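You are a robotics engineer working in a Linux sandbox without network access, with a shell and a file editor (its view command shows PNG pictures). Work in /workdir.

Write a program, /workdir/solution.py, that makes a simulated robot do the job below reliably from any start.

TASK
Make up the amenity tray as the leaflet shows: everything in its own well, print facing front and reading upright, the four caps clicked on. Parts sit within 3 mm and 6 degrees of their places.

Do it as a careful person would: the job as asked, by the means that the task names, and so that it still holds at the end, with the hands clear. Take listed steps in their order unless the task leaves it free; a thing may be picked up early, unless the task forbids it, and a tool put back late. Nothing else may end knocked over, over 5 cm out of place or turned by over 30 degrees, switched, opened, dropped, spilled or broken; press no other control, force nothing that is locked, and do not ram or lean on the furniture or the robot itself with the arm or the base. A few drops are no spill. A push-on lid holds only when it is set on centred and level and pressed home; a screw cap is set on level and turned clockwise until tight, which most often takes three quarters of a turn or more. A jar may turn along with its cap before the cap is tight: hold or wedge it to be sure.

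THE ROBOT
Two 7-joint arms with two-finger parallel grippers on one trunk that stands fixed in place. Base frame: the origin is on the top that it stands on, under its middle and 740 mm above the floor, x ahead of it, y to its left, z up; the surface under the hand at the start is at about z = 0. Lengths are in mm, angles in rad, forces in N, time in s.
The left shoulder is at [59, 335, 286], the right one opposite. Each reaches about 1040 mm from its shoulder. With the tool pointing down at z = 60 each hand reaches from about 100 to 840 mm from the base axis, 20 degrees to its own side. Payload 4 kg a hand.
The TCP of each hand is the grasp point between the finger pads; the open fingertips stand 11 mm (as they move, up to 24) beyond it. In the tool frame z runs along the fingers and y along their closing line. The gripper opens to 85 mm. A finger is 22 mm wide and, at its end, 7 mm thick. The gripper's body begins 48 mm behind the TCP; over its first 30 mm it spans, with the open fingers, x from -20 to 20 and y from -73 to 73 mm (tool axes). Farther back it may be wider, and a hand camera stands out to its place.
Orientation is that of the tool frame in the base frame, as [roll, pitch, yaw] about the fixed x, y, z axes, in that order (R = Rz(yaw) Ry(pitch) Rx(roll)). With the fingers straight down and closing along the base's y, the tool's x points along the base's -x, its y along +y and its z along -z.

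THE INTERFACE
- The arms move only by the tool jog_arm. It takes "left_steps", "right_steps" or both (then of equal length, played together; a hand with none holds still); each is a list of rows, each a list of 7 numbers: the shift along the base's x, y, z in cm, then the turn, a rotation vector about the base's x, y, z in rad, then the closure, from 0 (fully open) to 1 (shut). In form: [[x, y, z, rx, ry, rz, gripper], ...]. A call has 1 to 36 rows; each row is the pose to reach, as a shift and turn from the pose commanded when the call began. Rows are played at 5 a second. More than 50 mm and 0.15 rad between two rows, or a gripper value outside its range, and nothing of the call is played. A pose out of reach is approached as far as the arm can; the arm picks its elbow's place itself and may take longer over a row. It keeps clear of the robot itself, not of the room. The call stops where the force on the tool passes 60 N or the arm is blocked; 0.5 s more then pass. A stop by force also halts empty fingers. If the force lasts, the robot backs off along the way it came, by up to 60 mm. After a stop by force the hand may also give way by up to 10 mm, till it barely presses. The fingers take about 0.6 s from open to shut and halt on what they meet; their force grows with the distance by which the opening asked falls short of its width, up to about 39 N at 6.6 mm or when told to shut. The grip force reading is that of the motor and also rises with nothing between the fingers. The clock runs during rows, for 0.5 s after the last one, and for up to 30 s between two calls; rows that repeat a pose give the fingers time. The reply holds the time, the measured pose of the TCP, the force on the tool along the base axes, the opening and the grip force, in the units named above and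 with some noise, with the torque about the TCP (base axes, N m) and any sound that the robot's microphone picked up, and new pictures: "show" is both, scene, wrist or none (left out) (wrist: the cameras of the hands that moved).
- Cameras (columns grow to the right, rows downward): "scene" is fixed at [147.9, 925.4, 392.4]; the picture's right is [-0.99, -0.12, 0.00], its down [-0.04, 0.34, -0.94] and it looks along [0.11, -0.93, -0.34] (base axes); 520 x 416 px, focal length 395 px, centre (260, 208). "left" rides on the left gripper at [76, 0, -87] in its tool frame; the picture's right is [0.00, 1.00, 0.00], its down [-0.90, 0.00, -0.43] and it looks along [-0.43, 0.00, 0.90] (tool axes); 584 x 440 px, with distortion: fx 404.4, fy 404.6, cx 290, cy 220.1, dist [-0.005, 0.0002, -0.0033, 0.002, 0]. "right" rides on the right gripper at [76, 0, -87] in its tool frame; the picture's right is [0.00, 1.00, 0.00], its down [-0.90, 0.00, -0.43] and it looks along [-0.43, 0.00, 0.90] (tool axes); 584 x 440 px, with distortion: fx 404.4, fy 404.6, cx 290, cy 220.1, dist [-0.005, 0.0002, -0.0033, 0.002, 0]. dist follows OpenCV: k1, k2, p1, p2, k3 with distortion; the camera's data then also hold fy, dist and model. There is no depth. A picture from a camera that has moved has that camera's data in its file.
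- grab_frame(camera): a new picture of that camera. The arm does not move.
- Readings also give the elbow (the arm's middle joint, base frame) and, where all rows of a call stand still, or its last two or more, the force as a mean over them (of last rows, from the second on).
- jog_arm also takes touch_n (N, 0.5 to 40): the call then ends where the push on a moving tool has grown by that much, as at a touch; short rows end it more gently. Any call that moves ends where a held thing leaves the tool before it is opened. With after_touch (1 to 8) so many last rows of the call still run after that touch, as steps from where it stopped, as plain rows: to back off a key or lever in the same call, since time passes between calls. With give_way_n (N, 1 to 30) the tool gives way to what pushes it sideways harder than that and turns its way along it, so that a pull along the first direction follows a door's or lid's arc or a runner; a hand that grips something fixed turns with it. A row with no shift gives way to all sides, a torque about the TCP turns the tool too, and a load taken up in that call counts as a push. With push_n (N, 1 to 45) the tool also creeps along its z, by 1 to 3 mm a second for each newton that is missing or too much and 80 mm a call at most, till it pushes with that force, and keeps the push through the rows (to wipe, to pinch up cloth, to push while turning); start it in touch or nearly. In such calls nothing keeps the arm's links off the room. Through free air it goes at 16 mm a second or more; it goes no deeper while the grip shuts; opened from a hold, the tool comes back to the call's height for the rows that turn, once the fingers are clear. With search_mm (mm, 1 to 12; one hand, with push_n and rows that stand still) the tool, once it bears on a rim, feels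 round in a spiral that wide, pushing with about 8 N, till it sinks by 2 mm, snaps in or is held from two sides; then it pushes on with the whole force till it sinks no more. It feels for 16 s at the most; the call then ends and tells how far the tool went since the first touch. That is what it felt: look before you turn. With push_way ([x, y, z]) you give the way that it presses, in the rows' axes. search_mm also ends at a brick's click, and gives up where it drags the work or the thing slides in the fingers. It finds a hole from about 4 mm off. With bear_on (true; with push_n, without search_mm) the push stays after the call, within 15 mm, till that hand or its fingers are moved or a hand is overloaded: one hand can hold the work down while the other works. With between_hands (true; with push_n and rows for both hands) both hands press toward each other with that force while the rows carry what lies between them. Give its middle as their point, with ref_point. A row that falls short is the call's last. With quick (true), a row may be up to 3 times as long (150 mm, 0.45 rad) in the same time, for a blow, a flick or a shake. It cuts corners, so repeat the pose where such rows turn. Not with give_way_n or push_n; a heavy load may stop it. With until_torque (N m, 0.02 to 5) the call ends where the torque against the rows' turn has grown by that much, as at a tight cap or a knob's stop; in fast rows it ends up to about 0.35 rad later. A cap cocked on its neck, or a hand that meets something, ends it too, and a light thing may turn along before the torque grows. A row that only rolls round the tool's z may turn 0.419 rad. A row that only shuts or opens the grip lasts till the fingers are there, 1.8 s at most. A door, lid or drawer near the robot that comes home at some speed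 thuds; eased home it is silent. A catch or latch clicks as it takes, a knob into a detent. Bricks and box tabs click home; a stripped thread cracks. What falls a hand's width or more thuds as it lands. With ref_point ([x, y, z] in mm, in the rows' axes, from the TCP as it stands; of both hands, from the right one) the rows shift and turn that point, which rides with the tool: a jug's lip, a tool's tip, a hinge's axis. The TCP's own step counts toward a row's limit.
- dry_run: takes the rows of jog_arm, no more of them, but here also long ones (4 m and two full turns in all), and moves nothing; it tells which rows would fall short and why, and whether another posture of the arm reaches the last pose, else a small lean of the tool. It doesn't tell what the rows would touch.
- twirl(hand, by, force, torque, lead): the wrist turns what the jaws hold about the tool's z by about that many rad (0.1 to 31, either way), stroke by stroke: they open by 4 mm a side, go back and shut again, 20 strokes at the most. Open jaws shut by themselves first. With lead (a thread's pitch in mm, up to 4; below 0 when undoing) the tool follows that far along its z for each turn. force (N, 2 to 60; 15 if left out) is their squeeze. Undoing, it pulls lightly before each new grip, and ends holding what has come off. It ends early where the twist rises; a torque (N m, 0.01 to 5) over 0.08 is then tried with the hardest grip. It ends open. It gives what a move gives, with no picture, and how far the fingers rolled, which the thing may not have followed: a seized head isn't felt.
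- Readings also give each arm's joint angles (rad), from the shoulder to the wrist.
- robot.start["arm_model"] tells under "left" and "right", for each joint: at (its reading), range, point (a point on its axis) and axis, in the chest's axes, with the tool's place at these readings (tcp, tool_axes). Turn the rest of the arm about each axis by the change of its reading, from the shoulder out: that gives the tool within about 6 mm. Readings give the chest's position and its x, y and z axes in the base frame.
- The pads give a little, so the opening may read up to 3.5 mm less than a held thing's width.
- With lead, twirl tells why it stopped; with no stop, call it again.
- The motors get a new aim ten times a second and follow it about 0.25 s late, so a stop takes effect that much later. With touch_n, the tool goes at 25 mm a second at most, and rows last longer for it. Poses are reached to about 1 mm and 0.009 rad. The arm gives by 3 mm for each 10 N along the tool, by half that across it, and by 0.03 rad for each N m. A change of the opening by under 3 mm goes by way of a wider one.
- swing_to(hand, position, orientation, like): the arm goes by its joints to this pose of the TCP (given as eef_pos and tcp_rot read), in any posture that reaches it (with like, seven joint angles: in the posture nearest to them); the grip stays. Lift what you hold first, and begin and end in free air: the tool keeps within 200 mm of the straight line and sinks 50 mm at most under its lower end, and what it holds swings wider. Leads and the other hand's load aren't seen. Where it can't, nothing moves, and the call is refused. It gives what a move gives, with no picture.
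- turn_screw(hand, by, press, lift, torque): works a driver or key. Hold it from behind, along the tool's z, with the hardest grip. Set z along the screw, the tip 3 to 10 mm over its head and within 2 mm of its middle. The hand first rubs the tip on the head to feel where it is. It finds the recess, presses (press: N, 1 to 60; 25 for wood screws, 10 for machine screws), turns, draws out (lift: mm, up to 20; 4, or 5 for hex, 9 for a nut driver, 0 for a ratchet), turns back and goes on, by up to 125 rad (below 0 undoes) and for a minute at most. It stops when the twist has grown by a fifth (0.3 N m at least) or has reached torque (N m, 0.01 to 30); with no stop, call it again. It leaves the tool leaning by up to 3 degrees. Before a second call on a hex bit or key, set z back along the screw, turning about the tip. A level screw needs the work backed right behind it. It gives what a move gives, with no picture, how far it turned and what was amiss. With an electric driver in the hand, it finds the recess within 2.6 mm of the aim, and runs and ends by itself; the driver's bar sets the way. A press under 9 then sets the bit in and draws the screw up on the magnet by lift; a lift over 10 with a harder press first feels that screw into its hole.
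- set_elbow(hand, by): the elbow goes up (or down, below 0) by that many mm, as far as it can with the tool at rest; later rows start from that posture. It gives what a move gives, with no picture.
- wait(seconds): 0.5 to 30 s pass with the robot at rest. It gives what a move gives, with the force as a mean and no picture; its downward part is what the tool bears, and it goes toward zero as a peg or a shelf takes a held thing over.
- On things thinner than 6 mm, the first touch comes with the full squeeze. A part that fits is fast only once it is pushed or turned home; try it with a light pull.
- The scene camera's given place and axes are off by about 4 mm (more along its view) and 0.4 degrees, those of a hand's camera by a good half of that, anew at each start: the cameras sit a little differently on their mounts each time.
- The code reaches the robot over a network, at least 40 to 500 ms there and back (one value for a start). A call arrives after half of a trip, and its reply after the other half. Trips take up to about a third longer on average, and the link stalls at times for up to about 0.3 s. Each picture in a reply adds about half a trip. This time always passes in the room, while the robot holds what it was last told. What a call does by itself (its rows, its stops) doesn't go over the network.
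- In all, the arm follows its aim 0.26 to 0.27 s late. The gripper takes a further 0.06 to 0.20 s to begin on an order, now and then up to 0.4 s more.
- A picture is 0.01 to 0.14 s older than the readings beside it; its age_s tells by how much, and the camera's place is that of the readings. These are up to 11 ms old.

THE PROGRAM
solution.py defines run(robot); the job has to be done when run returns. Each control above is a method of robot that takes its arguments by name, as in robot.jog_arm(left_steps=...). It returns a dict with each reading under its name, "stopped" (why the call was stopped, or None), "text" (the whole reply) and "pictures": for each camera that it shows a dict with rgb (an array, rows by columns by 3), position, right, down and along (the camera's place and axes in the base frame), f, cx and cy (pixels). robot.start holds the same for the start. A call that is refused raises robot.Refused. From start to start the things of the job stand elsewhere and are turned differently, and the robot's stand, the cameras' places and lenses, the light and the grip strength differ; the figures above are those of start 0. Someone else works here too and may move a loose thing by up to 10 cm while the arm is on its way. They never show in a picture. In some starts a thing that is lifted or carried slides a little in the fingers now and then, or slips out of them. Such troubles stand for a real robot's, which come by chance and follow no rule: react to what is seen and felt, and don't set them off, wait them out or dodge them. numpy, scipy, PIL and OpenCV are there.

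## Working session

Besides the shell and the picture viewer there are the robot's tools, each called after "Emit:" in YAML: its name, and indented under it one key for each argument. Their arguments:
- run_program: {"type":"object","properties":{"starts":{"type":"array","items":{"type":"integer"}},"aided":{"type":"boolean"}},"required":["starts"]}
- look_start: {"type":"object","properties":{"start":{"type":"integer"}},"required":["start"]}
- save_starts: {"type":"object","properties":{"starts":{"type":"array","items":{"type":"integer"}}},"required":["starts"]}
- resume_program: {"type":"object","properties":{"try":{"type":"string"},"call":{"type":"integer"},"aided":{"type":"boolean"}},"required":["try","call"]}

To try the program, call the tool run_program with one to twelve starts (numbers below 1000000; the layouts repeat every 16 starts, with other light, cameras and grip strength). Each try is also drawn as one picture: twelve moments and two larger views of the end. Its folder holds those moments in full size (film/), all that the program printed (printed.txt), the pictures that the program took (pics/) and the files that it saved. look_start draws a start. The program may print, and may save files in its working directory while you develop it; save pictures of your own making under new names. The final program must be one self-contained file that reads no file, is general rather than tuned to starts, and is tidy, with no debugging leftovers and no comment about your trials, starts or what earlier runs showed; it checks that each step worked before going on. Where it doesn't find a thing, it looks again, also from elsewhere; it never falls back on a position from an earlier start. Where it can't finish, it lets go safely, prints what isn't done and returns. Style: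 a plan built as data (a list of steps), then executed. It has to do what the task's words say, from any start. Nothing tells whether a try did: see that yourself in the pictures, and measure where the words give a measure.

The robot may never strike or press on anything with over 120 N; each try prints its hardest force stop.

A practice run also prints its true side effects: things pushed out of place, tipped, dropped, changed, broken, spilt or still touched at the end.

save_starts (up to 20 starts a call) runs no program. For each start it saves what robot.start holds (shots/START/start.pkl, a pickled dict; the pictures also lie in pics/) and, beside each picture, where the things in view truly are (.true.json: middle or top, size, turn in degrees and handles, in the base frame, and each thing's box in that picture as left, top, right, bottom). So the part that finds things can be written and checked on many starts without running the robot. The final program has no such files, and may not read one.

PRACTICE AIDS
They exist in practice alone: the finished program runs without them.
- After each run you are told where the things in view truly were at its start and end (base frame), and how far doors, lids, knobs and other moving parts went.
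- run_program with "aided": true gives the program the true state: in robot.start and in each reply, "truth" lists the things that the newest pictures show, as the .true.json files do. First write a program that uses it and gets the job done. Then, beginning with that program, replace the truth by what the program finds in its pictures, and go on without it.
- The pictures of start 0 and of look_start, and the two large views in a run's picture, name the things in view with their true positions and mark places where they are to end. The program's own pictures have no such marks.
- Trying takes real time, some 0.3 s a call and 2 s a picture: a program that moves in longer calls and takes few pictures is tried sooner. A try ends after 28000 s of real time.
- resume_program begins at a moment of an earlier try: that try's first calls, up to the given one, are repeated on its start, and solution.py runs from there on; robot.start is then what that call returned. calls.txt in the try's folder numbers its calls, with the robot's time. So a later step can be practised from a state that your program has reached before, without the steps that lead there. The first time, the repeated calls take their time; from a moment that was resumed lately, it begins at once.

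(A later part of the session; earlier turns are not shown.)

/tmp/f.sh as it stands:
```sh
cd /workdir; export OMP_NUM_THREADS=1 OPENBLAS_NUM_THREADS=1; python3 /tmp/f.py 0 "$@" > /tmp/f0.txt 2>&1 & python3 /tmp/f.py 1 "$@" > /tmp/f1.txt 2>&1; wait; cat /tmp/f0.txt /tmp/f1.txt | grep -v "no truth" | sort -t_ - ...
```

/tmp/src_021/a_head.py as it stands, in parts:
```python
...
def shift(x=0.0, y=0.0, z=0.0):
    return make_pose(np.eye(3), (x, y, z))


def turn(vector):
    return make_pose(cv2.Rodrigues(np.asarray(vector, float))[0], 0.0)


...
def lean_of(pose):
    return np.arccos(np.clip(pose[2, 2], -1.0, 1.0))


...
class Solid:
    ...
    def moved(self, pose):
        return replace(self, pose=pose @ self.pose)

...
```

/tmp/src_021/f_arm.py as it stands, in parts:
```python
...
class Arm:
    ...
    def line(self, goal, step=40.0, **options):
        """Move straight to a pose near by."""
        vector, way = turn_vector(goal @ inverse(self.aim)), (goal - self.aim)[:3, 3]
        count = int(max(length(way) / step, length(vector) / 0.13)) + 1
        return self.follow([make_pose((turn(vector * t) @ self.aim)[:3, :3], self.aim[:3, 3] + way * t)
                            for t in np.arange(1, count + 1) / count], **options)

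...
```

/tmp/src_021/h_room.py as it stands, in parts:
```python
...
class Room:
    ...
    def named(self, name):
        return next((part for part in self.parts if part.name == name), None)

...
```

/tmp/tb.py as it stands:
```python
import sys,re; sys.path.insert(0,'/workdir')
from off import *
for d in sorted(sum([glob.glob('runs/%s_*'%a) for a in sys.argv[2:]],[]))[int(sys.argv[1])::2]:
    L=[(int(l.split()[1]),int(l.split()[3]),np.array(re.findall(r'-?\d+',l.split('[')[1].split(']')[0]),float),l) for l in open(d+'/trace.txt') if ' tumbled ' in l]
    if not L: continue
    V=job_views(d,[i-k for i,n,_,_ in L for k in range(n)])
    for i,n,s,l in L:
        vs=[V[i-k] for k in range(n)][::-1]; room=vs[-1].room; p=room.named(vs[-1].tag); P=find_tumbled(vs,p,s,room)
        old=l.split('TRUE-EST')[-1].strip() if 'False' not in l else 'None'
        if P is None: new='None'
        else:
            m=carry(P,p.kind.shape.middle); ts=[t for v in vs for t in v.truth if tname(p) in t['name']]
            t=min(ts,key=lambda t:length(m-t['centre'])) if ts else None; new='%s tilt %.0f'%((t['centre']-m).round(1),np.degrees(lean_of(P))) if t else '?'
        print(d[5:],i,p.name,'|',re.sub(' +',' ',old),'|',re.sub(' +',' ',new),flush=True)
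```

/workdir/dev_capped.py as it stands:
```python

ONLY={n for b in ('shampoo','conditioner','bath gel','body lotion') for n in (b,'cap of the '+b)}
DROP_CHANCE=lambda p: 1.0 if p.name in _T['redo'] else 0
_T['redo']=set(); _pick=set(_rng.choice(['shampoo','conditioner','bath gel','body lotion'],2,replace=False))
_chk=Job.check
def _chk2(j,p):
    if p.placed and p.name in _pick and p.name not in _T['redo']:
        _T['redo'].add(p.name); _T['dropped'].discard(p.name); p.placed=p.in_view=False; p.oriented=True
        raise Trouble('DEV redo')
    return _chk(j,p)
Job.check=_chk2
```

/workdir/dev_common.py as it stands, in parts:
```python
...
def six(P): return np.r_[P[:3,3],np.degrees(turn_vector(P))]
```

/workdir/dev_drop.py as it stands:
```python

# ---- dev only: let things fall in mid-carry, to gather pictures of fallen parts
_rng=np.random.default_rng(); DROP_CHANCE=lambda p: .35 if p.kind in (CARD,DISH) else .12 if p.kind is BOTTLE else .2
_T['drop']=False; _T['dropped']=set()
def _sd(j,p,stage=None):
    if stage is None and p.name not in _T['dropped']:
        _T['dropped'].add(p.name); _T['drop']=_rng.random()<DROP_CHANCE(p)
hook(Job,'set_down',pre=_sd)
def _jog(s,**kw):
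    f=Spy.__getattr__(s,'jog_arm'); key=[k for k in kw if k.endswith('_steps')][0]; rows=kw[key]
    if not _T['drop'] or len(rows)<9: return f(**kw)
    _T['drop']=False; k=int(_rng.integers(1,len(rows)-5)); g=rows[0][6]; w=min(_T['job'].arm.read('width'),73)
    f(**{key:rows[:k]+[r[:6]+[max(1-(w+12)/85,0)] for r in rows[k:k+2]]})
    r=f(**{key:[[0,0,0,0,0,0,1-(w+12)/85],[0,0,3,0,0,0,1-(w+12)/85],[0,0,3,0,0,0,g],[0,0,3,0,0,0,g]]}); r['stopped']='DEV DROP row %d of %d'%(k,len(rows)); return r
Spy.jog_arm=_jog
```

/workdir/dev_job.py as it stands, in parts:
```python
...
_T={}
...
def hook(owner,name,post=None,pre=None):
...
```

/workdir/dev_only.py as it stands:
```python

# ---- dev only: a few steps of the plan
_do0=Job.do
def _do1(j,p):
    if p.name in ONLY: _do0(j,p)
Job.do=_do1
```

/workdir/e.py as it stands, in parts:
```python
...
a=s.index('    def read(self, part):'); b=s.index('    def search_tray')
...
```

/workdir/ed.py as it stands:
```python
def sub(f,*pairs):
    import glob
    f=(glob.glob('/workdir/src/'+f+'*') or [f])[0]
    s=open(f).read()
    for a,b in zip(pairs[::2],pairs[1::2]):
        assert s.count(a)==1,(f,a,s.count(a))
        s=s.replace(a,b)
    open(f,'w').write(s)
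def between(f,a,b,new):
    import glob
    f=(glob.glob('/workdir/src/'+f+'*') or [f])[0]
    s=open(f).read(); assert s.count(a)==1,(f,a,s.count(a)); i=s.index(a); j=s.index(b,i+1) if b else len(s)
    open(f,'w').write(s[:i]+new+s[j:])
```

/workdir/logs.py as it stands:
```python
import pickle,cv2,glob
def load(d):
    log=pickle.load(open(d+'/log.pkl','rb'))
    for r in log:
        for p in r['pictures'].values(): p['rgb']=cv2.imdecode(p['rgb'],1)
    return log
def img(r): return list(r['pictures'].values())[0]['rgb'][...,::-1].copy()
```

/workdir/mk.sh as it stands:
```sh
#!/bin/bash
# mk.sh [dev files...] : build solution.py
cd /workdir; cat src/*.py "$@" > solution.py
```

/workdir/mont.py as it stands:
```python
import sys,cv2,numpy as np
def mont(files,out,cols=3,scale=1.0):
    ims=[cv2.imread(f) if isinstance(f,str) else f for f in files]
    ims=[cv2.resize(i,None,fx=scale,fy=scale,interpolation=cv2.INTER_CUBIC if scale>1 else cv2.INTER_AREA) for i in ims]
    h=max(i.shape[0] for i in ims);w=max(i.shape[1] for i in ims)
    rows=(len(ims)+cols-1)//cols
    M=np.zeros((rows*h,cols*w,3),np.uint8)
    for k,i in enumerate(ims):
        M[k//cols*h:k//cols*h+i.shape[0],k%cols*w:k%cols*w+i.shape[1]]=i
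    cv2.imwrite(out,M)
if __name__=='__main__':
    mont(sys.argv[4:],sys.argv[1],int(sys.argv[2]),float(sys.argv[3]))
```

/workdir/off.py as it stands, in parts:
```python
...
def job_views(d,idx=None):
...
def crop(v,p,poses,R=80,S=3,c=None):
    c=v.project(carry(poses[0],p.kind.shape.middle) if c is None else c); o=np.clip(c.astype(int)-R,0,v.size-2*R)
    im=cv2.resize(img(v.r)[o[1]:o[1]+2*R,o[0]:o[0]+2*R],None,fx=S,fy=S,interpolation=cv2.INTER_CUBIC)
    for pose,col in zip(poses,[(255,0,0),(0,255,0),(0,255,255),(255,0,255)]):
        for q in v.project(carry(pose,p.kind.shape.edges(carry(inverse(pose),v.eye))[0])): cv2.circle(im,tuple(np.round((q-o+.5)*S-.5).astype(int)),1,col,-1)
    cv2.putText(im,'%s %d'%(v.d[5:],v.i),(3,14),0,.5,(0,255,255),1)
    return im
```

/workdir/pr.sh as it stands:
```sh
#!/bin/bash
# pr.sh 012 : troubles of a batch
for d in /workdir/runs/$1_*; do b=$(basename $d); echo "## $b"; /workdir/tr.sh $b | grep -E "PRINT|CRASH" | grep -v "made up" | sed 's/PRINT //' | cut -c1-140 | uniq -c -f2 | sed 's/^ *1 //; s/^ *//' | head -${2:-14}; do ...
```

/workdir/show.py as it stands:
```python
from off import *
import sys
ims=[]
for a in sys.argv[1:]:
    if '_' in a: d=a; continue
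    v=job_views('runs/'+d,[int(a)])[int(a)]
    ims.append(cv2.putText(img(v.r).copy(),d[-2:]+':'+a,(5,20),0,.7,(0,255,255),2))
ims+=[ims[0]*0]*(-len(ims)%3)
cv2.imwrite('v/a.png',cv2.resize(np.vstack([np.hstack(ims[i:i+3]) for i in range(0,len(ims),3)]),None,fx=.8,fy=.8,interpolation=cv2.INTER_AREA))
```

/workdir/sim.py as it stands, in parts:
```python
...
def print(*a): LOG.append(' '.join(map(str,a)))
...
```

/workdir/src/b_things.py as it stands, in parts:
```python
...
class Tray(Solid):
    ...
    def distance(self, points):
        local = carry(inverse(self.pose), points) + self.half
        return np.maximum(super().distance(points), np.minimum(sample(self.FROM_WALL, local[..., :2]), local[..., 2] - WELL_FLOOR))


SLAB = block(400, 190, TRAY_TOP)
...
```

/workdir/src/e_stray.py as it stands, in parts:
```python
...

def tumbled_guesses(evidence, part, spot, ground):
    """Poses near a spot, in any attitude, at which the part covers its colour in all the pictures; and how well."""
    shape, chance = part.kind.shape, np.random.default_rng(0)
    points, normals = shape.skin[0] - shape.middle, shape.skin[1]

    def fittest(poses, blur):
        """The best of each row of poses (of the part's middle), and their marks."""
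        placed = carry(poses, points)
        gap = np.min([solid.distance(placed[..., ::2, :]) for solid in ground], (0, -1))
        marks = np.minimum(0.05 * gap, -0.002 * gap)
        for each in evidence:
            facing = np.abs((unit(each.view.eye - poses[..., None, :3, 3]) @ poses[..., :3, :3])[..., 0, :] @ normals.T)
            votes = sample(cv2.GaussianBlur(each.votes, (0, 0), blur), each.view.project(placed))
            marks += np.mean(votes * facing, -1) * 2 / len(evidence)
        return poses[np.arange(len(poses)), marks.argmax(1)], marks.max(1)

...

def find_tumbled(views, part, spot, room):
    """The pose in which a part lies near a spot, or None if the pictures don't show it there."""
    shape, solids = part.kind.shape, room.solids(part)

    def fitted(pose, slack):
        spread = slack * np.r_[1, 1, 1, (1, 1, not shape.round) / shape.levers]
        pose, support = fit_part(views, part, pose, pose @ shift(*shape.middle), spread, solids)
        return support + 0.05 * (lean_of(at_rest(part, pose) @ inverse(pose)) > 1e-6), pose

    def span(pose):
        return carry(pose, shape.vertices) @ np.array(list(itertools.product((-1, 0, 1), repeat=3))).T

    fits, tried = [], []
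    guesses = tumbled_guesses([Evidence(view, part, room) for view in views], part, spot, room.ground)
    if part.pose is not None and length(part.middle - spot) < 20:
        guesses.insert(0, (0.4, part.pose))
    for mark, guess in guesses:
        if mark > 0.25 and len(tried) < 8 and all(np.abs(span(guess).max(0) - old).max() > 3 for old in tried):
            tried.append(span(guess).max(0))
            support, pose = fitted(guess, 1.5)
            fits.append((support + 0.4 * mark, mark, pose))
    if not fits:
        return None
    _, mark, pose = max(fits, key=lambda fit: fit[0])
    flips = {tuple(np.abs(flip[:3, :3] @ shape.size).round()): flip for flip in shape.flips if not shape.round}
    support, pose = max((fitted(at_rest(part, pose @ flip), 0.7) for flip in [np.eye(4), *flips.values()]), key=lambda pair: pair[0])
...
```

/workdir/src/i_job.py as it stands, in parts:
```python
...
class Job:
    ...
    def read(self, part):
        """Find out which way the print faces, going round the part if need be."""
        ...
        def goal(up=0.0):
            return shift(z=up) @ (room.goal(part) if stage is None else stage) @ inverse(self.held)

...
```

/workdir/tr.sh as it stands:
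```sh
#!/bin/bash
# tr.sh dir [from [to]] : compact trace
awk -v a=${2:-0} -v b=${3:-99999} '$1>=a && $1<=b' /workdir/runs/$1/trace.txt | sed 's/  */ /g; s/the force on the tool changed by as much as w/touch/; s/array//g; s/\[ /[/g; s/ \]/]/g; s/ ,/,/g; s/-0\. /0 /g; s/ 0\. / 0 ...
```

```bash
cd /workdir && cat > /tmp/tc.py <<'E'
import sys,re; sys.path.insert(0,'/workdir')
exec(open('/workdir/off.py').read())
_f=fit_part
def fit_part(v,p,pose,*a):
    r=_f(v,p,pose,*a); print('   fit',six(pose).round(),six(r[0]).round(),round(r[1],2)); return r
_g=tumbled_guesses
def tumbled_guesses(*a):
    r=_g(*a); print([(round(float(m),2),int(P[2,3]),int(np.degrees(lean_of(P)))) for m,P in r if abs(P[2,3]-6)<.1 or m>r[6][0]]); return r
ims=[]
for d,i,s in [('runs/022_start2',72,(384,-22,18)),('runs/022_start2',131,(380,-67,18))]:
    V=job_views(d,[i-2,i-1,i]); vs=list(V.values()); room=vs[-1].room; p=room.named(vs[-1].tag); P=find_tumbled(vs,p,np.array(s,float),room)
    ims.append(np.hstack([crop(v,p,[P,room.goal(p)],70,3) for v in vs]))
cv2.imwrite('v/a.png',np.vstack(ims))
E
python /tmp/tc.py | sed 's/  */ /g'
```

```text
[(0.47, 78, 180), (0.45, 18, 0), (0.41, 21, 5), (0.41, 23, 2), (0.4, 21, 5), (0.4, 22, 3), (0.37, 6, 0)]
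 fit [377. -23. 78. 180. -7. -0.] [377. -22. 76. 179. -7. 1.] 0.55
 fit [376. -23. 18. 0. 0. -4.] [378. -23. 17. -1. -0. -4.] 0.8
 fit [377. -24. 21. -8. 2. 179.] [378. -23. 23. -6. 0. 179.] 0.6
 fit [377. -23. 23. -3. 2. 173.] [378. -23. 22. -6. 1. 173.] 0.6
 fit [377. -22. 22. -0. -4. 20.] [378. -22. 23. -0. -4. 20.] 0.59
 fit [377. -22. 90. 94. 153. 0.] [377. -22. 90. 94. 153. 0.] 0.43
 fit [378. -23. 20. 1. -7. 20.] [379. -22. 20. 2. -7. 21.] 0.54
 fit [ 373. -23. 78. -177. 22. -8.] [ 376. -23. 78. -178. 22. -3.] 0.57
 fit [ 377. -22. 18. 0. -0. -144.] [ 378. -23. 17. 0. -1. -144.] 0.72
[(0.54, 18, 0), (0.51, 78, 180), (0.46, 19, 2), (0.46, 19, 5), (0.46, 19, 4), (0.46, 33, 90), (0.45, 6, 0)]
 fit [371. -68. 18. 0. 0. 12.] [373. -67. 17. -0. 0. 12.] 0.84
 fit [371. -67. 78. 177. -33. -0.] [374. -67. 77. 177. -33. -1.] 0.62
 fit [371. -68. 20. -1. 4. 171.] [373. -67. 17. 0. 1. 171.] 0.78
 fit [ 370. -69. 20. -6. -5. -165.] [ 373. -67. 17. -1. -1. -166.] 0.76
 fit [369. -81. 33. -69. -69. -69.] [370. -80. 33. -69. -69. -70.] 0.34
 fit [ 371. -68. 19. -1. -1. -151.] [ 373. -67. 17. -0. -0. -151.] 0.83
 fit [370. -82. 33. -90. -3. 3.] [372. -81. 33. -89. -3. 3.] 0.4
 fit [371. -67. 19. -1. -3. 72.] [374. -67. 17. -0. -0. 72.] 0.8
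 fit [373. -67. 18. 0. 0. 136.] [373. -67. 17. 0. 0. 136.] 0.8
```

View /workdir/v/a.png

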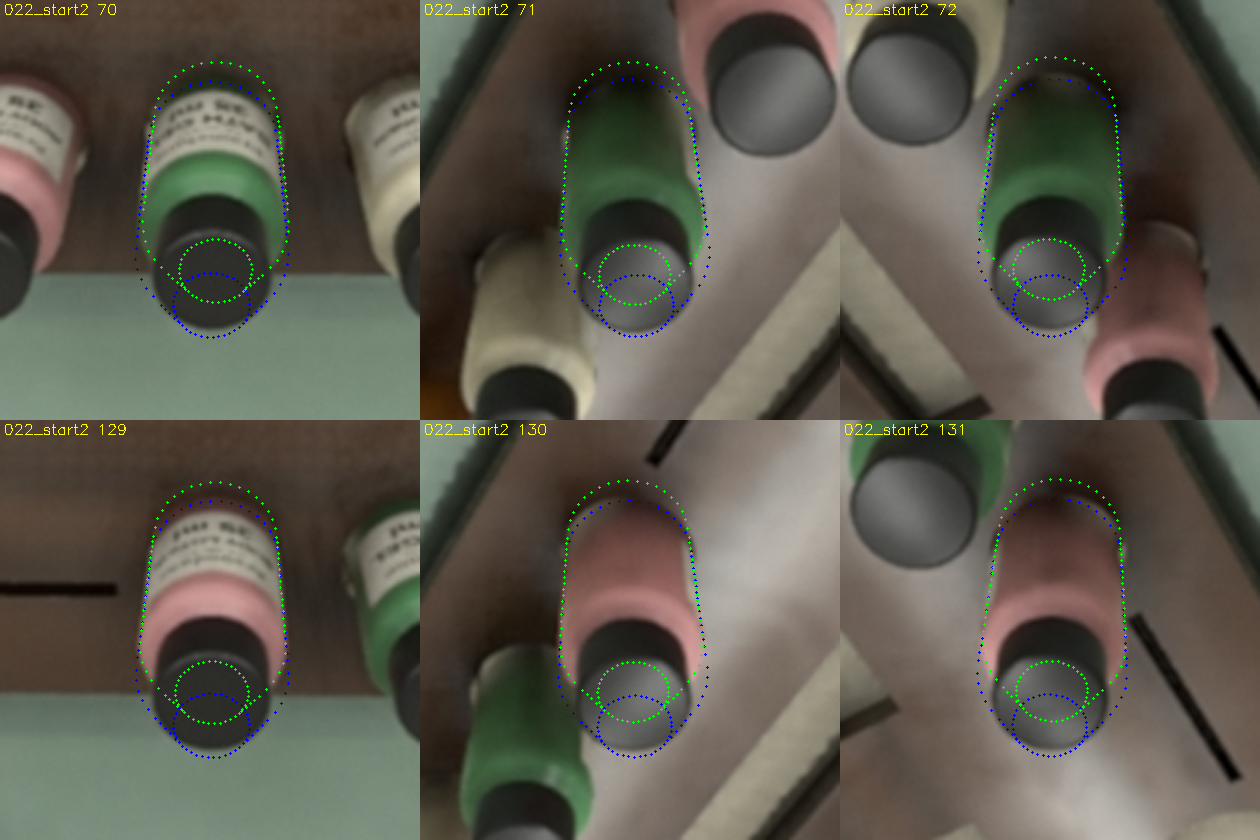

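```bash
cd /workdir && python - <<'E'
from ed import *
sub('e_stray',"""def tumbled_guesses(evidence, part, spot, ground):""","""def tumbled_guesses(evidence, part, spot, room):""",
"for solid in ground], (0, -1))","for solid in room.ground], (0, -1))",
"""        marks = np.minimum(0.05 * gap, -0.002 * gap)
""","""        marks = np.minimum(0.05 * gap, -0.002 * gap)
        least = np.where(SLAB.moved(room.tray).distance(placed) < 0, 0, -1)  # a well may hide what is in it
""",
"marks += np.mean(votes * facing, -1)","marks += np.mean(np.maximum(votes, least) * facing, -1)",
"part, spot, room.ground)","part, spot, room)",
"len(tried) < 8","len(tried) < 10")
E
export OMP_NUM_THREADS=1; bash /tmp/f.sh 2>&1 | sort | uniq -c | cut -c1-150;  (python /tmp/tb.py 0 020 021 022 > /tmp/a0.txt & python /tmp/tb.py 1 020 021 022 > /tmp/a1.txt; wait); sort /tmp/a0.txt /tmp/a1.txt | cut -d'|' -f1,3
```

```text
      1 14_bluedentalkit n4 1 d 6 m 0.00 sup 0.00 err [-0.4 0.5 1. ] tilt 180/ 90 foot 18.0 9s
      1 drops/9_bluedentalkit NONE
     37 ok
020_start49 110 cotton pads box | [-0.2 -1.2 -0. ] tilt 180
020_start50 77 cap of the conditioner | [-0. -0.7 -0.4] tilt 90
020_start50 89 cap of the conditioner | [ 0.5 -0.3 0.5] tilt 180
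020_start50 97 cap of the conditioner | [ 0.7 -0.5 -0.4] tilt 90
020_start52 128 yellow soap | [0.5 1.2 0.2] tilt 180
020_start52 29 shampoo | [ 0.7 0.1 -0. ] tilt 0
020_start52 92 welcome card | [ 0.3 1. -0. ] tilt 4
020_start53 107 blue dental kit | [-0.4 0.1 -0. ] tilt 90
020_start53 121 blue dental kit | [-0.7 -0.6 -0. ] tilt 90
020_start55 50 body lotion | [ 0.6 0.3 -0. ] tilt 90
020_start58 94 white dental kit | [ 0.5 0.7 -0. ] tilt 180
021_start62 28 shampoo | [-0.4 0.5 -0. ] tilt 90
021_start64 91 white dental kit | [-0.3 -1. -0. ] tilt 180
021_start66 77 left glass | [1.3 0.1 0. ] tilt 90
021_start66 82 left glass | [ 0.6 -0.1 -1. ] tilt 90
021_start66 90 left glass | [ 0.3 0.4 -1. ] tilt 90
021_start68 100 yellow soap | [-0.8 0.8 0.5] tilt 0
021_start70 125 shower cap box | [-1.3 -0.7 -0. ] tilt 180
021_start70 78 left glass | [-1.1 -0.6 0.5] tilt 0
021_start70 86 left glass | [-1.3 -0.5 0. ] tilt 90
022_start0 114 bath gel | [-0.2 -0.5 -0. ] tilt 0
022_start0 128 bath gel | [-1.5 0.7 -0. ] tilt 0
022_start0 67 cap of the body lotion | [ 0.3 0.4 -0.4] tilt 90
022_start0 80 conditioner | [ 0.2 -0.1 -0. ] tilt 0
022_start0 99 conditioner | [-0.8 1.2 -0. ] tilt 0
022_start1 113 bath gel | [-0.2 -0.8 -0. ] tilt 0
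022_start1 70 shampoo | [-0.5 0.3 -0. ] tilt 0
022_start1 83 shampoo | [-1.2 1.2 -0. ] tilt 0
022_start1 99 bath gel | [-1.1 0.2 -0. ] tilt 0
022_start2 114 bath gel | [ 0.9 -0.1 -0. ] tilt 0
022_start2 131 body lotion | [ 1.6 -0.2 -0. ] tilt 0
022_start2 147 body lotion | [-0.2 0.1 -0. ] tilt 0
022_start2 161 body lotion | [ 0.9 -0.6 -0. ] tilt 0
022_start2 173 body lotion | [ 1.5 0.1 -0. ] tilt 0
022_start2 72 bath gel | [ 0.6 0.4 -0. ] tilt 0
022_start2 86 bath gel | [ 0.2 0.3 -0. ] tilt 0
022_start2 99 bath gel | [ 1.6 -0.6 -0. ] tilt 0
022_start5 70 shampoo | [-0.8 -0.2 -0. ] tilt 0
022_start5 83 shampoo | [-0.3 -0.5 -0. ] tilt 0
022_start5 97 bath gel | [-1.1 -0.3 -0. ] tilt 0
```

```bash
cd /workdir && cat >> dev_capped.py <<'E'
def _side(j,p,stage=None):
    if p.name in _T['redo'] and p.name not in _T['dropped']:
        a=_rng.random()*6.28; j.arm.line(shift(13*np.cos(a),13*np.sin(a),10)@j.arm.aim@turn(Y*_rng.choice([-.3,.3])))
hook(Job,'set_down',pre=_side)
E
sed -i "s/'body lotion'\],2,replace/'body lotion'],1,replace/" dev_capped.py
./mk.sh dev_common.py dev_job.py dev_drop.py dev_only.py dev_capped.py; python -c "import solution"
```

```text
(no output)
```

Emit:
run_program:
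  starts: [3,4,6,7]
  aided: true

```text
start 3: the program ran to its end; ended at 4511 s after 1610 calls; force stops 1, the hardest at 71 N; side effects: none; picture: runs/023_start3/film.png
truly, at the start (base frame, mm): amenity tray middle [270.0, -66.0, 9.0], turned 101.0 degrees; little shampoo bottle middle [273.0, 458.0, 36.0], turned 166.0 degrees; little conditioner bottle middle [320.0, 234.0, 36.0], turned 115.0 degrees; little bath gel bottle middle [435.0, 250.0, 36.0], turned -173.0 degrees; little body lotion bottle middle [384.0, 187.0, 36.0], turned -139.0 degrees; tooth glass middle [475.0, -253.0, 43.0], turned -177.0 degrees; tooth glass middle [575.0, -346.0, 43.0], turned 139.0 degrees; blue dental kit middle [577.0, 296.0, 13.0], turned 84.0 degrees; white dental kit middle [185.0, 330.0, 13.0], turned 80.0 degrees; shower cap box middle [290.0, -387.0, 28.0], turned -134.0 degrees; cotton pads box middle [398.0, -501.0, 28.0], turned -21.0 degrees; china soap dish middle [379.0, -413.0, 13.0], turned 105.0 degrees; yellow soap middle [207.0, -530.0, 11.0], turned 164.0 degrees; welcome card middle [454.0, -142.0, 38.0], turned -115.0 degrees; little black cap middle [368.0, 262.0, 8.0], turned -83.0 degrees; little black cap middle [380.0, 341.0, 8.0], turned -77.0 degrees
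truly, at the end (base frame, mm): amenity tray middle [270.0, -67.0, 9.0], turned 101.0 degrees; little shampoo bottle middle [310.0, -375.0, 15.0], turned 138.0 degrees; little conditioner bottle middle [227.0, -154.0, 42.0], turned -139.0 degrees; little bath gel bottle middle [289.0, -91.0, 30.0], turned 3.0 degrees; little body lotion bottle middle [220.0, -109.0, 42.0], turned -164.0 degrees; tooth glass middle [475.0, -253.0, 43.0], turned -177.0 degrees; tooth glass middle [575.0, -346.0, 43.0], turned 139.0 degrees; blue dental kit middle [577.0, 296.0, 13.0], turned 84.0 degrees; white dental kit middle [185.0, 330.0, 13.0], turned 80.0 degrees; shower cap box middle [308.0, -416.0, 28.0], turned -147.0 degrees; cotton pads box middle [398.0, -501.0, 28.0], turned -21.0 degrees; china soap dish middle [379.0, -413.0, 13.0], turned 105.0 degrees; yellow soap middle [207.0, -530.0, 11.0], turned 164.0 degrees; welcome card middle [454.0, -142.0, 38.0], turned -115.0 degrees; little black cap middle [288.0, -400.0, 15.0], turned -42.0 degrees; little black cap middle [227.0, -154.0, 75.0], turned -120.0 degrees

start 4: the program ran to its end; ended at 677 s after 346 calls; force stops 0; side effects: none; picture: runs/023_start4/film.png
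truly, at the start (base frame, mm): amenity tray middle [320.0, 50.0, 9.0], turned -90.0 degrees; little shampoo bottle middle [95.0, 176.0, 36.0], turned 100.0 degrees; little conditioner bottle middle [243.0, 329.0, 36.0], turned -74.0 degrees; little bath gel bottle middle [502.0, 170.0, 36.0], turned -138.0 degrees; little body lotion bottle middle [508.0, 482.0, 36.0], turned -49.0 degrees; tooth glass middle [560.0, -189.0, 43.0], turned 3.0 degrees; tooth glass middle [662.0, -241.0, 43.0], turned 164.0 degrees; blue dental kit middle [423.0, 406.0, 13.0], turned 87.0 degrees; white dental kit middle [347.0, 281.0, 13.0], turned 179.0 degrees; cotton pads box middle [287.0, -454.0, 28.0], turned -12.0 degrees; china soap dish middle [177.0, -211.0, 13.0], turned 162.0 degrees; yellow soap middle [468.0, -432.0, 11.0], turned 146.0 degrees; welcome card middle [479.0, 19.0, 38.0], turned -111.0 degrees; little black cap middle [200.0, 434.0, 8.0], turned 52.0 degrees; little black cap middle [359.0, 407.0, 8.0], turned 87.0 degrees; little black cap middle [269.0, 531.0, 8.0], turned 131.0 degrees
truly, at the end (base frame, mm): amenity tray middle [320.0, 50.0, 9.0], turned -90.0 degrees; little shampoo bottle middle [377.0, 220.0, 42.0], turned -90.0 degrees; little conditioner bottle middle [378.0, 174.0, 42.0], turned -90.0 degrees; little bath gel bottle middle [379.0, 128.0, 42.0], turned -90.0 degrees; little body lotion bottle middle [379.0, 82.0, 42.0], turned -90.0 degrees; tooth glass middle [560.0, -189.0, 43.0], turned 3.0 degrees; tooth glass middle [662.0, -241.0, 43.0], turned 164.0 degrees; blue dental kit middle [423.0, 406.0, 13.0], turned 87.0 degrees; white dental kit middle [347.0, 281.0, 13.0], turned 179.0 degrees; shower cap box middle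 [280.0, -274.0, 28.0], turned -168.0 degrees; cotton pads box middle [287.0, -454.0, 28.0], turned -12.0 degrees; china soap dish middle [177.0, -211.0, 13.0], turned 162.0 degrees; yellow soap middle [468.0, -432.0, 11.0], turned 146.0 degrees; welcome card middle [479.0, 19.0, 38.0], turned -111.0 degrees; little black cap middle [379.0, 82.0, 75.0], turned -97.0 degrees; little black cap middle [377.0, 220.0, 75.0], turned 161.0 degrees

start 6: the program ran to its end; ended at 889 s after 436 calls; force stops 0; side effects: none; picture: runs/023_start6/film.png
truly, at the start (base frame, mm): amenity tray middle [294.0, -162.0, 9.0], turned -92.0 degrees; little conditioner bottle middle [515.0, 322.0, 36.0], turned 82.0 degrees; little bath gel bottle middle [108.0, 254.0, 36.0], turned 77.0 degrees; little body lotion bottle middle [441.0, -42.0, 36.0], turned -118.0 degrees; tooth glass middle [206.0, -605.0, 43.0], turned -22.0 degrees; tooth glass middle [582.0, -548.0, 43.0], turned -6.0 degrees; blue dental kit middle [196.0, 143.0, 13.0], turned -142.0 degrees; white dental kit middle [398.0, 175.0, 13.0], turned -69.0 degrees; shower cap box middle [149.0, -385.0, 28.0], turned 35.0 degrees; cotton pads box middle [321.0, -615.0, 28.0], turned -132.0 degrees; china soap dish middle [480.0, -433.0, 13.0], turned 46.0 degrees; yellow soap middle [260.0, -451.0, 11.0], turned 116.0 degrees; welcome card middle [444.0, -185.0, 38.0], turned -112.0 degrees; leaflet middle [589.0, -130.0, 133.0], turned -90.0 degrees; card block middle [444.0, -185.0, 7.0], turned -112.0 degrees
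truly, at the end (base frame, mm): amenity tray middle [294.0, -162.0, 9.0], turned -92.0 degrees; little shampoo bottle middle [356.0, 6.0, 42.0], turned -90.0 degrees; little conditioner bottle middle [356.0, -40.0, 42.0], turned -91.0 degrees; little bath gel bottle middle [355.0, -86.0, 42.0], turned -92.0 degrees; little body lotion bottle middle [353.0, -132.0, 42.0], turned -91.0 degrees; tooth glass middle [206.0, -605.0, 43.0], turned -22.0 degrees; tooth glass middle [582.0, -548.0, 43.0], turned -6.0 degrees; blue dental kit middle [196.0, 143.0, 13.0], turned -142.0 degrees; white dental kit middle [398.0, 175.0, 13.0], turned -69.0 degrees; shower cap box middle [149.0, -385.0, 28.0], turned 35.0 degrees; cotton pads box middle [321.0, -615.0, 28.0], turned -132.0 degrees; china soap dish middle [480.0, -433.0, 13.0], turned 46.0 degrees; yellow soap middle [260.0, -451.0, 11.0], turned 116.0 degrees; welcome card middle [444.0, -185.0, 38.0], turned -112.0 degrees; little black cap middle [356.0, -40.0, 75.0], turned -112.0 degrees; little black cap middle [356.0, 6.0, 75.0], turned 106.0 degrees

start 7: the program ran to its end; ended at 1406 s after 566 calls; force stops 0; side effects: none; picture: runs/023_start7/film.png
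truly, at the start (base frame, mm): amenity tray middle [347.0, -121.0, 9.0], turned -92.0 degrees; little shampoo bottle middle [419.0, 251.0, 36.0], turned -174.0 degrees; little conditioner bottle middle [495.0, 358.0, 36.0], turned -133.0 degrees; little bath gel bottle middle [484.0, -43.0, 36.0], turned -52.0 degrees; little body lotion bottle middle [209.0, 372.0, 36.0], turned 32.0 degrees; tooth glass middle [470.0, -574.0, 43.0], turned -102.0 degrees; tooth glass middle [275.0, -631.0, 43.0], turned -110.0 degrees; blue dental kit middle [659.0, 70.0, 13.0], turned -40.0 degrees; white dental kit middle [437.0, 143.0, 13.0], turned 173.0 degrees; shower cap box middle [206.0, -525.0, 28.0], turned 176.0 degrees; cotton pads box middle [471.0, -457.0, 28.0], turned 57.0 degrees; china soap dish middle [307.0, -521.0, 13.0], turned 103.0 degrees; yellow soap middle [299.0, -384.0, 11.0], turned 180.0 degrees; welcome card middle [507.0, -190.0, 38.0], turned -86.0 degrees; little black cap middle [168.0, 225.0, 8.0], turned 119.0 degrees; card block middle [507.0, -190.0, 7.0], turned -86.0 degrees
truly, at the end (base frame, mm): amenity tray middle [347.0, -121.0, 9.0], turned -92.0 degrees; little shampoo bottle middle [409.0, 47.0, 42.0], turned -92.0 degrees; little conditioner bottle middle [424.0, 14.0, 54.0], turned -94.0 degrees; little bath gel bottle middle [407.0, -44.0, 42.0], turned -91.0 degrees; little body lotion bottle middle [406.0, -91.0, 42.0], turned -91.0 degrees; tooth glass middle [470.0, -574.0, 43.0], turned -102.0 degrees; tooth glass middle [275.0, -631.0, 43.0], turned -110.0 degrees; blue dental kit middle [659.0, 70.0, 13.0], turned -40.0 degrees; white dental kit middle [437.0, 143.0, 13.0], turned 173.0 degrees; shower cap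 box middle [206.0, -525.0, 28.0], turned 176.0 degrees; cotton pads box middle [471.0, -457.0, 28.0], turned 57.0 degrees; china soap dish middle [307.0, -521.0, 13.0], turned 103.0 degrees; yellow soap middle [299.0, -384.0, 11.0], turned 180.0 degrees; welcome card middle [507.0, -190.0, 38.0], turned -86.0 degrees; little black cap middle [406.0, -91.0, 75.0], turned 64.0 degrees; little black cap middle [409.0, 47.0, 75.0], turned 108.0 degrees
```

```bash
cd /workdir && ./pr.sh 023 40 | cut -c1-110
```

```text
## 023_start3
188 54 cap of the conditioner: it is not between the fingers
193 56 cap of the conditioner: it is no longer where it was
266 70 body lotion: DEV redo
291 74 body lotion: the hand did not get where it should be
380 98 cap of the shampoo: it does not sit in its place
396 103 cap of the shampoo: something is in the way
417 111 cap of the shampoo: it is no longer where it was
434 117 cap of the shampoo: the fingers closed to 29.2 mm
462 124 cap of the shampoo: the fingers closed to 29.3 mm
483 131 cap of the shampoo: it is not between the fingers
500 136 cap of the shampoo: it was drawn aside for a hold
529 146 cap of the shampoo: something is in the way
542 151 cap of the shampoo: the fingers did not get to it
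2  556 157 cap of the shampoo: something is in the way
586 169 cap of the shampoo: stopped in row 12 (left hand): the held thing left the tool; the commanded pose is
4  737 230 cap of the shampoo: it was drawn aside for a hold
810 249 cap of the conditioner: it does not sit in its place
857 263 cap of the conditioner: the fingers closed to 29.9 mm
871 269 cap of the conditioner: it is no longer where it was
889 275 cap of the conditioner: the fingers closed to 28.9 mm
906 281 cap of the conditioner: it is no longer where it was
925 287 cap of the conditioner: the fingers closed to 29.3 mm
943 292 cap of the conditioner: it was drawn aside for a hold
965 299 cap of the conditioner: the fingers closed to 30.0 mm
979 305 cap of the conditioner: it is no longer where it was
999 311 cap of the conditioner: the fingers closed to 29.8 mm
1016 317 cap of the conditioner: it is no longer where it was
1036 323 cap of the conditioner: the fingers closed to 29.7 mm
1054 328 cap of the conditioner: it was drawn aside for a hold
1072 335 cap of the conditioner: the fingers closed to 30.1 mm
1086 341 cap of the conditioner: it is no longer where it was
1093 344 cap of the bath gel: it does not sit in its place
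2 1107 348 cap of the bath gel: it was drawn aside for a hold
1205 385 cap of the bath gel: the fingers closed to 29.9 mm
1219 391 cap of the bath gel: it is no longer where it was
1238 397 cap of the bath gel: the fingers closed to 29.8 mm
1255 403 cap of the bath gel: it is no longer where it was
1272 409 cap of the bath gel: the fingers closed to 29.3 mm
1290 414 cap of the bath gel: it was drawn aside for a hold
1307 421 cap of the bath gel: the fingers closed to 29.7 mm
## 023_start4
275 64 conditioner: DEV redo
298 67 conditioner: it has left the fingers
346 81 Not done: welcome card, left glass, right glass, blue dental kit, white dental kit, soap dish, yellow s
## 023_start6
272 66 body lotion: DEV redo
293 69 body lotion: it has left the fingers
342 85 cap of the bath gel: it does not sit in its place
403 96 cap of the bath gel: it has popped off again
436 104 Not done: welcome card, left glass, right glass, blue dental kit, white dental kit, soap dish, yellow 
## 023_start7
234 65 conditioner: DEV redo
247 67 conditioner: DEV DROP row 1 of 10
3  354 111 conditioner: it is nowhere to be seen
566 198 Not done: conditioner, welcome card, left glass, right glass, blue dental kit, white dental kit, soap 
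```

```bash
cd /workdir && ./tr.sh 023_start3 266 435 | cut -c1-175 | grep -v " tray "
```

```text
 266 70 sight1.0 [225.46 -152.5 6. 0 0 100.65] moved [0.86 0.27 0.] mark 1.39 sup 0.98 TRUE-EST [1.5 -0.5 0.] yaw 0.3 tilt 0
 266 70 print [0. 0 0.] 0.81 TRUE-EST [1.5 -0.5 0.] yaw 0.3 tilt 0
 266 70 ===== body lotion t=603.5
 266 70 PRINT body lotion: DEV redo
 266 70 hold ('right', 30, ([218., -106., 59., -9., -7., -108.]), ([218., -106., 59., -10., -7., -109.]))
 269 70 UNWIND [-1.7, 0.702, -1.695, 1.574, 0.702, 1.635, 1.276] [-0.815, 0.175, -0.026, 1.588, 0.0, 1.379, 2.03] None
 271 71 sight3.0 [220.42 -109.26 6. 0 0 101.65] moved [-1.54 -2.81 0.] mark 1.43 sup 1.00 TRUE-EST [-0.4 0.3 0.] yaw 5.3 tilt 0
 274 72 sight1.5 moved [-0.52 -0.36 0.] mark 0.00 sup 0.96 TRUE-EST [-0.9 0.7 0.] yaw 5.3 tilt 0
 279 73 load [0.03 -0.45 2.34 -0.29 -0.46 0.] sup 0.62 w 29.60 TRUE-EST [-0.6 0.8 -2.2] yaw 5.0 tilt 1
 286 73 move {'push_n': 6, 'touch_n': 2.5} [1.09 -0.05 48.66 -0.07 -0.12 0.15] w 21.70 DEV DROP row 1 of 12 
 287 73 move {'push_n': 3, 'search_mm': 3} [2.71 -1.22 47.77 0.3 -0.07 -0.71] w 21.60 
 290 74 load [0.16 -0.55 -3.43 -0.18 -0.28 -0.] sup 0.40 w 22.80 TRUE-EST [-1.2 -0.7 -28.1] yaw 4.7 tilt 0
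 291 74 move {} [1.29 -1.63 27.35 -0.63 -0.05 0.36] w 23.20 the arm fell short 
 291 74 PRINT body lotion: the hand did not get where it should be
 293 75 load [-0.41 0.4 0.19 0.33 0.64 -0.] sup 0.45 w 23.20 TRUE-EST [-0.8 1.7 -27.8] yaw 5.4 tilt 2
 294 75 move {} [-559.03 -24.74 21.39 -0.5 0.36 -101.03] w 23.20 the arm fell short 
 296 76 load [-0.31 0.32 0.8 0.31 0.48 -0.01] sup 0.38 w 23.80 TRUE-EST [1.5 1.9 -28.] yaw 6.7 tilt 1
 297 76 move {} [-547.57 -27.21 23.11 -1.97 2.71 169.24] w 22.40 the force on the tool passed its limit at 71 
 300 77 move {'show': 'wrist'} [346.16 -263.65 20.08 0.04 0.05 124.47] w 18.30 the held thing left the tool; the commanded p 
 313 82 sight [472.32 249.43 0 0 0 0.] moved [-5.4 6.46 0.] mark 0.96 sup 0.71 TRUE-EST [12.7 -12.4 -21.] yaw -78.0 tilt 90
 313 82 tumbled 3 [475. 235. 18.] sup 0.72 (([450., 230., 15., 63., 78., 78.]), np.float64(-0.0)) TRUE-EST [0 -0.4 -0.] yaw 179.9 tilt 90
 313 82 hold ('left', 30, ([495., 252., 37., -54., -50., -163.]), ([419., 256., 49., 33., 42., -70.]))
 315 83 sight3.0 [447.76 227.77 15. 62.24 79.27 79.27] moved [-1.66 0 0.] mark 0.64 sup 0.51 TRUE-EST [2.3 0.7 -0.] yaw 178.3 tilt 90
 319 84 sight1.5 moved [0.95 0 -0.] mark 0.00 sup 0.61 TRUE-EST [1.5 0.6 -0.] yaw 180.0 tilt 90
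 323 85 load [-0.33 -1.09 0.61 -1.29 0.71 0.02] sup 0.46 w 29.60 TRUE-EST [0.6 -0.4 2.1] yaw -179.0 tilt 1
 333 85 move {'push_n': 6, 'touch_n': 2.5} [345.99 -262.01 -7.28 -0.07 -0.34 124.41] w 29.60 touch 
 336 86 sight3.0 [410.75 277.63 0 0 0 -135.] moved [2.56 0.79 0.] mark 0.72 sup 0.55 TRUE-EST [0.2 1.4 -0.] yaw -178.0 tilt 0
 338 87 sight3.0 [410.17 279.28 0 0 0 -135.] moved [-0.76 -1.58 0.] mark 0.80 sup 0.56 TRUE-EST [0.8 -0.3 -0.] yaw -178.0 tilt 0
 338 87 print [0. 0 45.] 0.02 TRUE-EST [0.8 -0.3 -0.] yaw 137.0 tilt 0
 341 88 sight3.0 [410.31 279.84 0 0 0 -15.] moved [-0.01 0.58 0.] mark 0.97 sup 0.68 TRUE-EST [0.7 -0.8 -0.] yaw 62.0 tilt 0
 341 88 print [0 0 59.] 0.72 TRUE-EST [0.7 -0.8 -0.] yaw 3.0 tilt 0
 343 89 sight3.0 [409.02 280.61 0 0 0 44.] moved [-0.39 1.46 0.] mark 0.79 sup 0.64 TRUE-EST [2. -1.6 -0.] yaw 3.0 tilt 0
 343 89 print [0 0 2.] 0.82 TRUE-EST [2. -1.6 -0.] yaw 1.0 tilt 0
 343 89 hold ('left', 30, ([409., 281., 54., -0., -0., 61.]), ([217., -108., 60., 0., 0., 116.]))
 345 90 sight3.0 [409.54 278.52 0 0 0 46.] moved [-1.14 -1.83 0.] mark 0.80 sup 0.56 TRUE-EST [1.5 0.5 -0.] yaw 1.0 tilt 0
 350 91 sight1.5 moved [1. -0.07 0.] mark 0.00 sup 0.60 TRUE-EST [0.7 -0.2 -0.] yaw 1.0 tilt 0
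 354 92 load [0.5 0.54 3.7 0.2 -0.56 -0.] sup 0.58 w 29.50 TRUE-EST [0 0.6 -4.3] yaw 0.4 tilt 1
 357 92 move {'push_n': 6, 'touch_n': 2.5} [-0.57 0.31 3.89 0.3 0.3 -0.07] w 29.50 touch 
 358 92 move {'push_n': 3, 'search_mm': 3} [-1.7 -0.44 4.24 0.87 -1.74 1.65] w 29.50 it sank and bears again, or is held from two 
 361 93 load [-1.51 -0.21 3.94 -0.6 2.28 -0.] sup 0.74 w 29.50 TRUE-EST [0.6 0.7 -7.2] yaw 1.5 tilt 0
 366 93 move {'push_n': 6, 'touch_n': 2.5} [0.28 0.29 19.05 0.21 -0.43 0.39] w 29.50 touch 
 367 93 move {'push_n': 3, 'search_mm': 4} [-1.8 -0.45 7.93 -0.07 0.15 0.39] w 29.50 it sank and bears again, or is held from two 
 371 94 check
 373 95 sight1.0 [217.52 -107.38 6. 0 0 100.63] moved [0.86 0 0.] mark 1.21 sup 0.85 TRUE-EST [0.5 -0.6 0.] yaw 1.4 tilt 0
 373 95 print [0. 0 2.] 0.81 TRUE-EST [0.5 -0.6 0.] yaw -0.6 tilt 0
 373 95 ===== cap of the shampoo t=866.9
 373 95 check
 373 95 sight1.0 [242.14 -242.34 68. 0 0 99.63] moved [0.79 0.74 0.] mark 0.00 sup 0.04 TRUE-EST [-38.1 -5.7 -42.5] yaw 42.4 tilt 89
 375 96 sight1.0 [243.62 -241.67 68. 0 0 99.61] moved [0.52 -0.69 0.] mark 0.00 sup 0.46 TRUE-EST [-39.6 -6.3 -42.5] yaw 42.4 tilt 89
 377 97 sight1.0 [243.83 -243.16 68. 0 0 99.66] moved [-0.3 -0.55 0.] mark 0.00 sup 0.53 TRUE-EST [-39.8 -4.8 -42.5] yaw 42.3 tilt 89
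 380 98 sight1.0 [243.11 -243.23 68. 0 0 99.61] moved [0.02 0.24 0.] mark 0.00 sup 0.35 TRUE-EST [-39.1 -4.8 -42.5] yaw 42.4 tilt 89
 380 98 PRINT cap of the shampoo: it does not sit in its place
 385 99 UNWIND [1.438, -0.853, 1.241, 1.602, 0.815, 1.796, 1.127] [-0.763, 0.173, 0.03, 1.592, -0.003, 1.374, 2.037] None
 392 102 tumbled 3 [205. -221. 18.] sup 0.84 (([197., -211., 33., 30., 110., 110.]), np.float64(21.4)) TRUE-EST [-0.6 -0.4 0.2] yaw 45.8 tilt 89
 392 102 hold None
 392 102 hold ('left', 23, ([196., -212., 52., 11., 6., -120.]), ([418., 286., 30., -4., 9., 45.]))
 396 103 sight3.0 [196.27 -210.69 32.81 24.15 114.1 114.1] moved [0.55 0 -0.] mark 0.87 sup 0.78 TRUE-EST [0.7 -1.2 0.2] yaw 38.9 tilt 89
 396 103 PRINT cap of the shampoo: something is in the way
 399 104 sight3.0 [195.71 -210.25 32.81 24.41 113.93 113.93] moved [0.68 0 0.] mark 1.06 sup 0.95 TRUE-EST [1.2 -1.6 0.2] yaw 39.2 tilt 89
 399 104 sight3.0 [195.61 -210.21 32.81 24.49 113.88 113.88] moved [0.11 0 0.] mark 1.06 sup 0.95 TRUE-EST [1.3 -1.6 0.2] yaw 39.3 tilt 89
 401 105 sight3.0 [196.64 -210.8 32.81 25.76 113.04 113.04] moved [-1.18 0 0.] mark 0.95 sup 0.85 TRUE-EST [0.1 -1. 0.2] yaw 40.7 tilt 89
 403 106 sight3.0 [195.55 -210.51 32.81 30.36 109.84 109.84] moved [1.11 0 0.] mark 0.88 sup 0.79 TRUE-EST [0.6 -0.9 0.2] yaw 45.9 tilt 89
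 405 107 sight3.0 [196.28 -210.85 32.81 23.56 114.48 114.48] moved [-0.8 0 -0.] mark 0.90 sup 0.81 TRUE-EST [0.8 -1. 0.2] yaw 38.3 tilt 89
 405 107 tumbled 3 [199. -203. 33.] sup 0.67 False TRUE-EST [1.3 -1.6 -7.3] yaw -165.0 tilt 89
 408 107 UNWIND [1.353, -0.609, 1.515, 1.607, 0.602, 1.578, 1.388] [-0.763, 0.171, 0.03, 1.593, -0.003, 1.374, 2.037] None
 410 108 sight3.0 [196.67 -211.03 32.81 31.51 109.01 109.01] moved [-0.42 0 0.] mark 1.07 sup 0.97 TRUE-EST [-0.7 -0.3 0.2] yaw 47.2 tilt 89
 413 109 sight3.0 [195.89 -210.19 32.81 30.02 110.09 110.09] moved [1.11 0 -0.] mark 0.80 sup 0.72 TRUE-EST [0.3 -1.3 0.2] yaw 45.5 tilt 89
 415 110 sight3.0 [197.15 -211.8 32.81 25.08 113.49 113.49] moved [-1.91 0 -0.] mark 0.81 sup 0.73 TRUE-EST [-0.3 0 0.2] yaw 39.9 tilt 89
 415 110 tumbled 3 [223. -304. 18.] sup 0.91 (([223., -290., 33., 88., -22., -22.]), np.float64(21.6)) TRUE-EST [-1.1 -0.2 -0.] yaw 179.7 tilt 90
 415 110 hold ('right', 23, ([224., -287., 50., -31., -18., -115.]), ([356., -640., 29., -35., -15., -131.]))
 417 111 PRINT cap of the shampoo: it is no longer where it was
 419 112 sight3.0 [222.1 -289.82 33.05 87.91 -22.66 -22.66] moved [-0.75 0 0.] mark 1.05 sup 0.95 TRUE-EST [-0.5 -0.6 -0.] yaw 179.9 tilt 90
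 419 112 sight3.0 [222.02 -289.78 33.05 87.91 -22.66 -22.66] moved [-0.09 0 0.] mark 1.06 sup 0.95 TRUE-EST [-0.4 -0.7 -0.] yaw 179.9 tilt 90
 421 113 sight3.0 [222.11 -289.59 33.05 88.05 -21.93 -21.93] moved [-0.01 0 -0.] mark 1.11 sup 1.00 TRUE-EST [-0.6 -0.8 -0.] yaw 179.0 tilt 90
 424 114 sight3.0 [222.73 -290.56 33.05 87.76 -23.48 -23.48] moved [1. 0 0.] mark 1.02 sup 0.92 TRUE-EST [-1. 0.1 -0.] yaw -179.0 tilt 90
 426 115 sight3.0 [223.21 -289.63 33.05 88. -22.18 -22.18] moved [-0.05 0 -0.] mark 0.87 sup 0.78 TRUE-EST [-1.7 -0.8 -0.] yaw 179.3 tilt 90
 426 115 tumbled 3 [218. -296. 33.] sup 0.92 (([223., -290., 32., 88., -23., -23.]), np.float64(20.8)) TRUE-EST [-1.1 -0.2 0.8] yaw -179.2 tilt 90
 426 115 hold ('right', 23, ([225., -287., 50., -16., 27., 59.]), ([340., -656., 29., 35., 15., -131.]))
 429 116 sight3.0 [223.01 -290.3 32.23 87.99 -22.26 -22.26] moved [0.22 0 0.] mark 1.08 sup 0.98 TRUE-EST [-1.4 -0.1 0.8] yaw 179.4 tilt 90
 433 117 sight1.5 moved [0.04 0 -0.] mark 0.00 sup 0.91 TRUE-EST [-1.3 0.1 0.8] yaw 179.7 tilt 90
 434 117 PRINT cap of the shampoo: the fingers closed to 29.2 mm
```

```bash
cd /workdir && ./tr.sh 023_start7 234 285 | cut -c1-175 | grep -v " tray "; python show.py runs/023_start3 74 77 78 95 96 97 
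```

```text
 234 65 sight1.0 [408.6 46.59 6. 0 0 -91.31] moved [0.39 0.1 0.] mark 1.40 sup 0.98 TRUE-EST [0.4 0.4 0.] yaw -0.7 tilt 0
 234 65 print [0. 0 0.] 0.82 TRUE-EST [0.4 0.4 0.] yaw -0.7 tilt 0
 234 65 ===== conditioner t=445.6
 234 65 PRINT conditioner: DEV redo
 234 65 hold ('left', 30, ([408., 2., 60., 0., 0., 75.]), ([407., 1., 60., 0., 0., 74.]))
 238 66 sight3.0 [408.73 2.37 6. 0 0 -90.31] moved [-0.63 0.88 0.] mark 1.36 sup 0.95 TRUE-EST [-0.7 -0.4 0.] yaw -0.7 tilt 0
 241 67 sight1.5 moved [0.03 -0.29 0.] mark 0.00 sup 0.78 TRUE-EST [-0.4 -0.3 0.] yaw -0.7 tilt 0
 247 67 move {'show': 'wrist'} [-22.81 13.91 135.78 4.13 16.75 0.96] w 18.00 DEV DROP row 1 of 10 
 247 67 PRINT conditioner: DEV DROP row 1 of 10
 258 72 tumbled 3 [428. 9. 18.] sup 0.33 False TRUE-EST [-3.7 5. 0.] yaw -94.0 tilt 0
 265 75 tumbled 3 [337. -19. 18.] sup 0.37 False TRUE-EST [87.2 32.8 0.] yaw -94.0 tilt 0
 272 78 tumbled 3 [286. -18. 18.] sup 0.32 False TRUE-EST [138.4 32.4 0.] yaw -94.0 tilt 0
 280 82 tumbled 3 [446. -75. 18.] sup 0.46 False TRUE-EST [-21.7 88.9 0.] yaw -94.0 tilt 0Traceback (most recent call last):
  File "/workdir/show.py", line 6, in <module>
    v=job_views('runs/'+d,[int(a)])[int(a)]
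      ~~~~~~~~~^^^^^^^^^^^^^^^^^^^^
  File "/workdir/off.py", line 23, in job_views
    log=pickle.load(open(d+'/log.pkl','rb')); R.start=log[0]; vs={}
                    ~~~~^^^^^^^^^^^^^^^^^^^
FileNotFoundError: [Errno 2] No such file or directory: 'runs/runs/023_start3/log.pkl'
```

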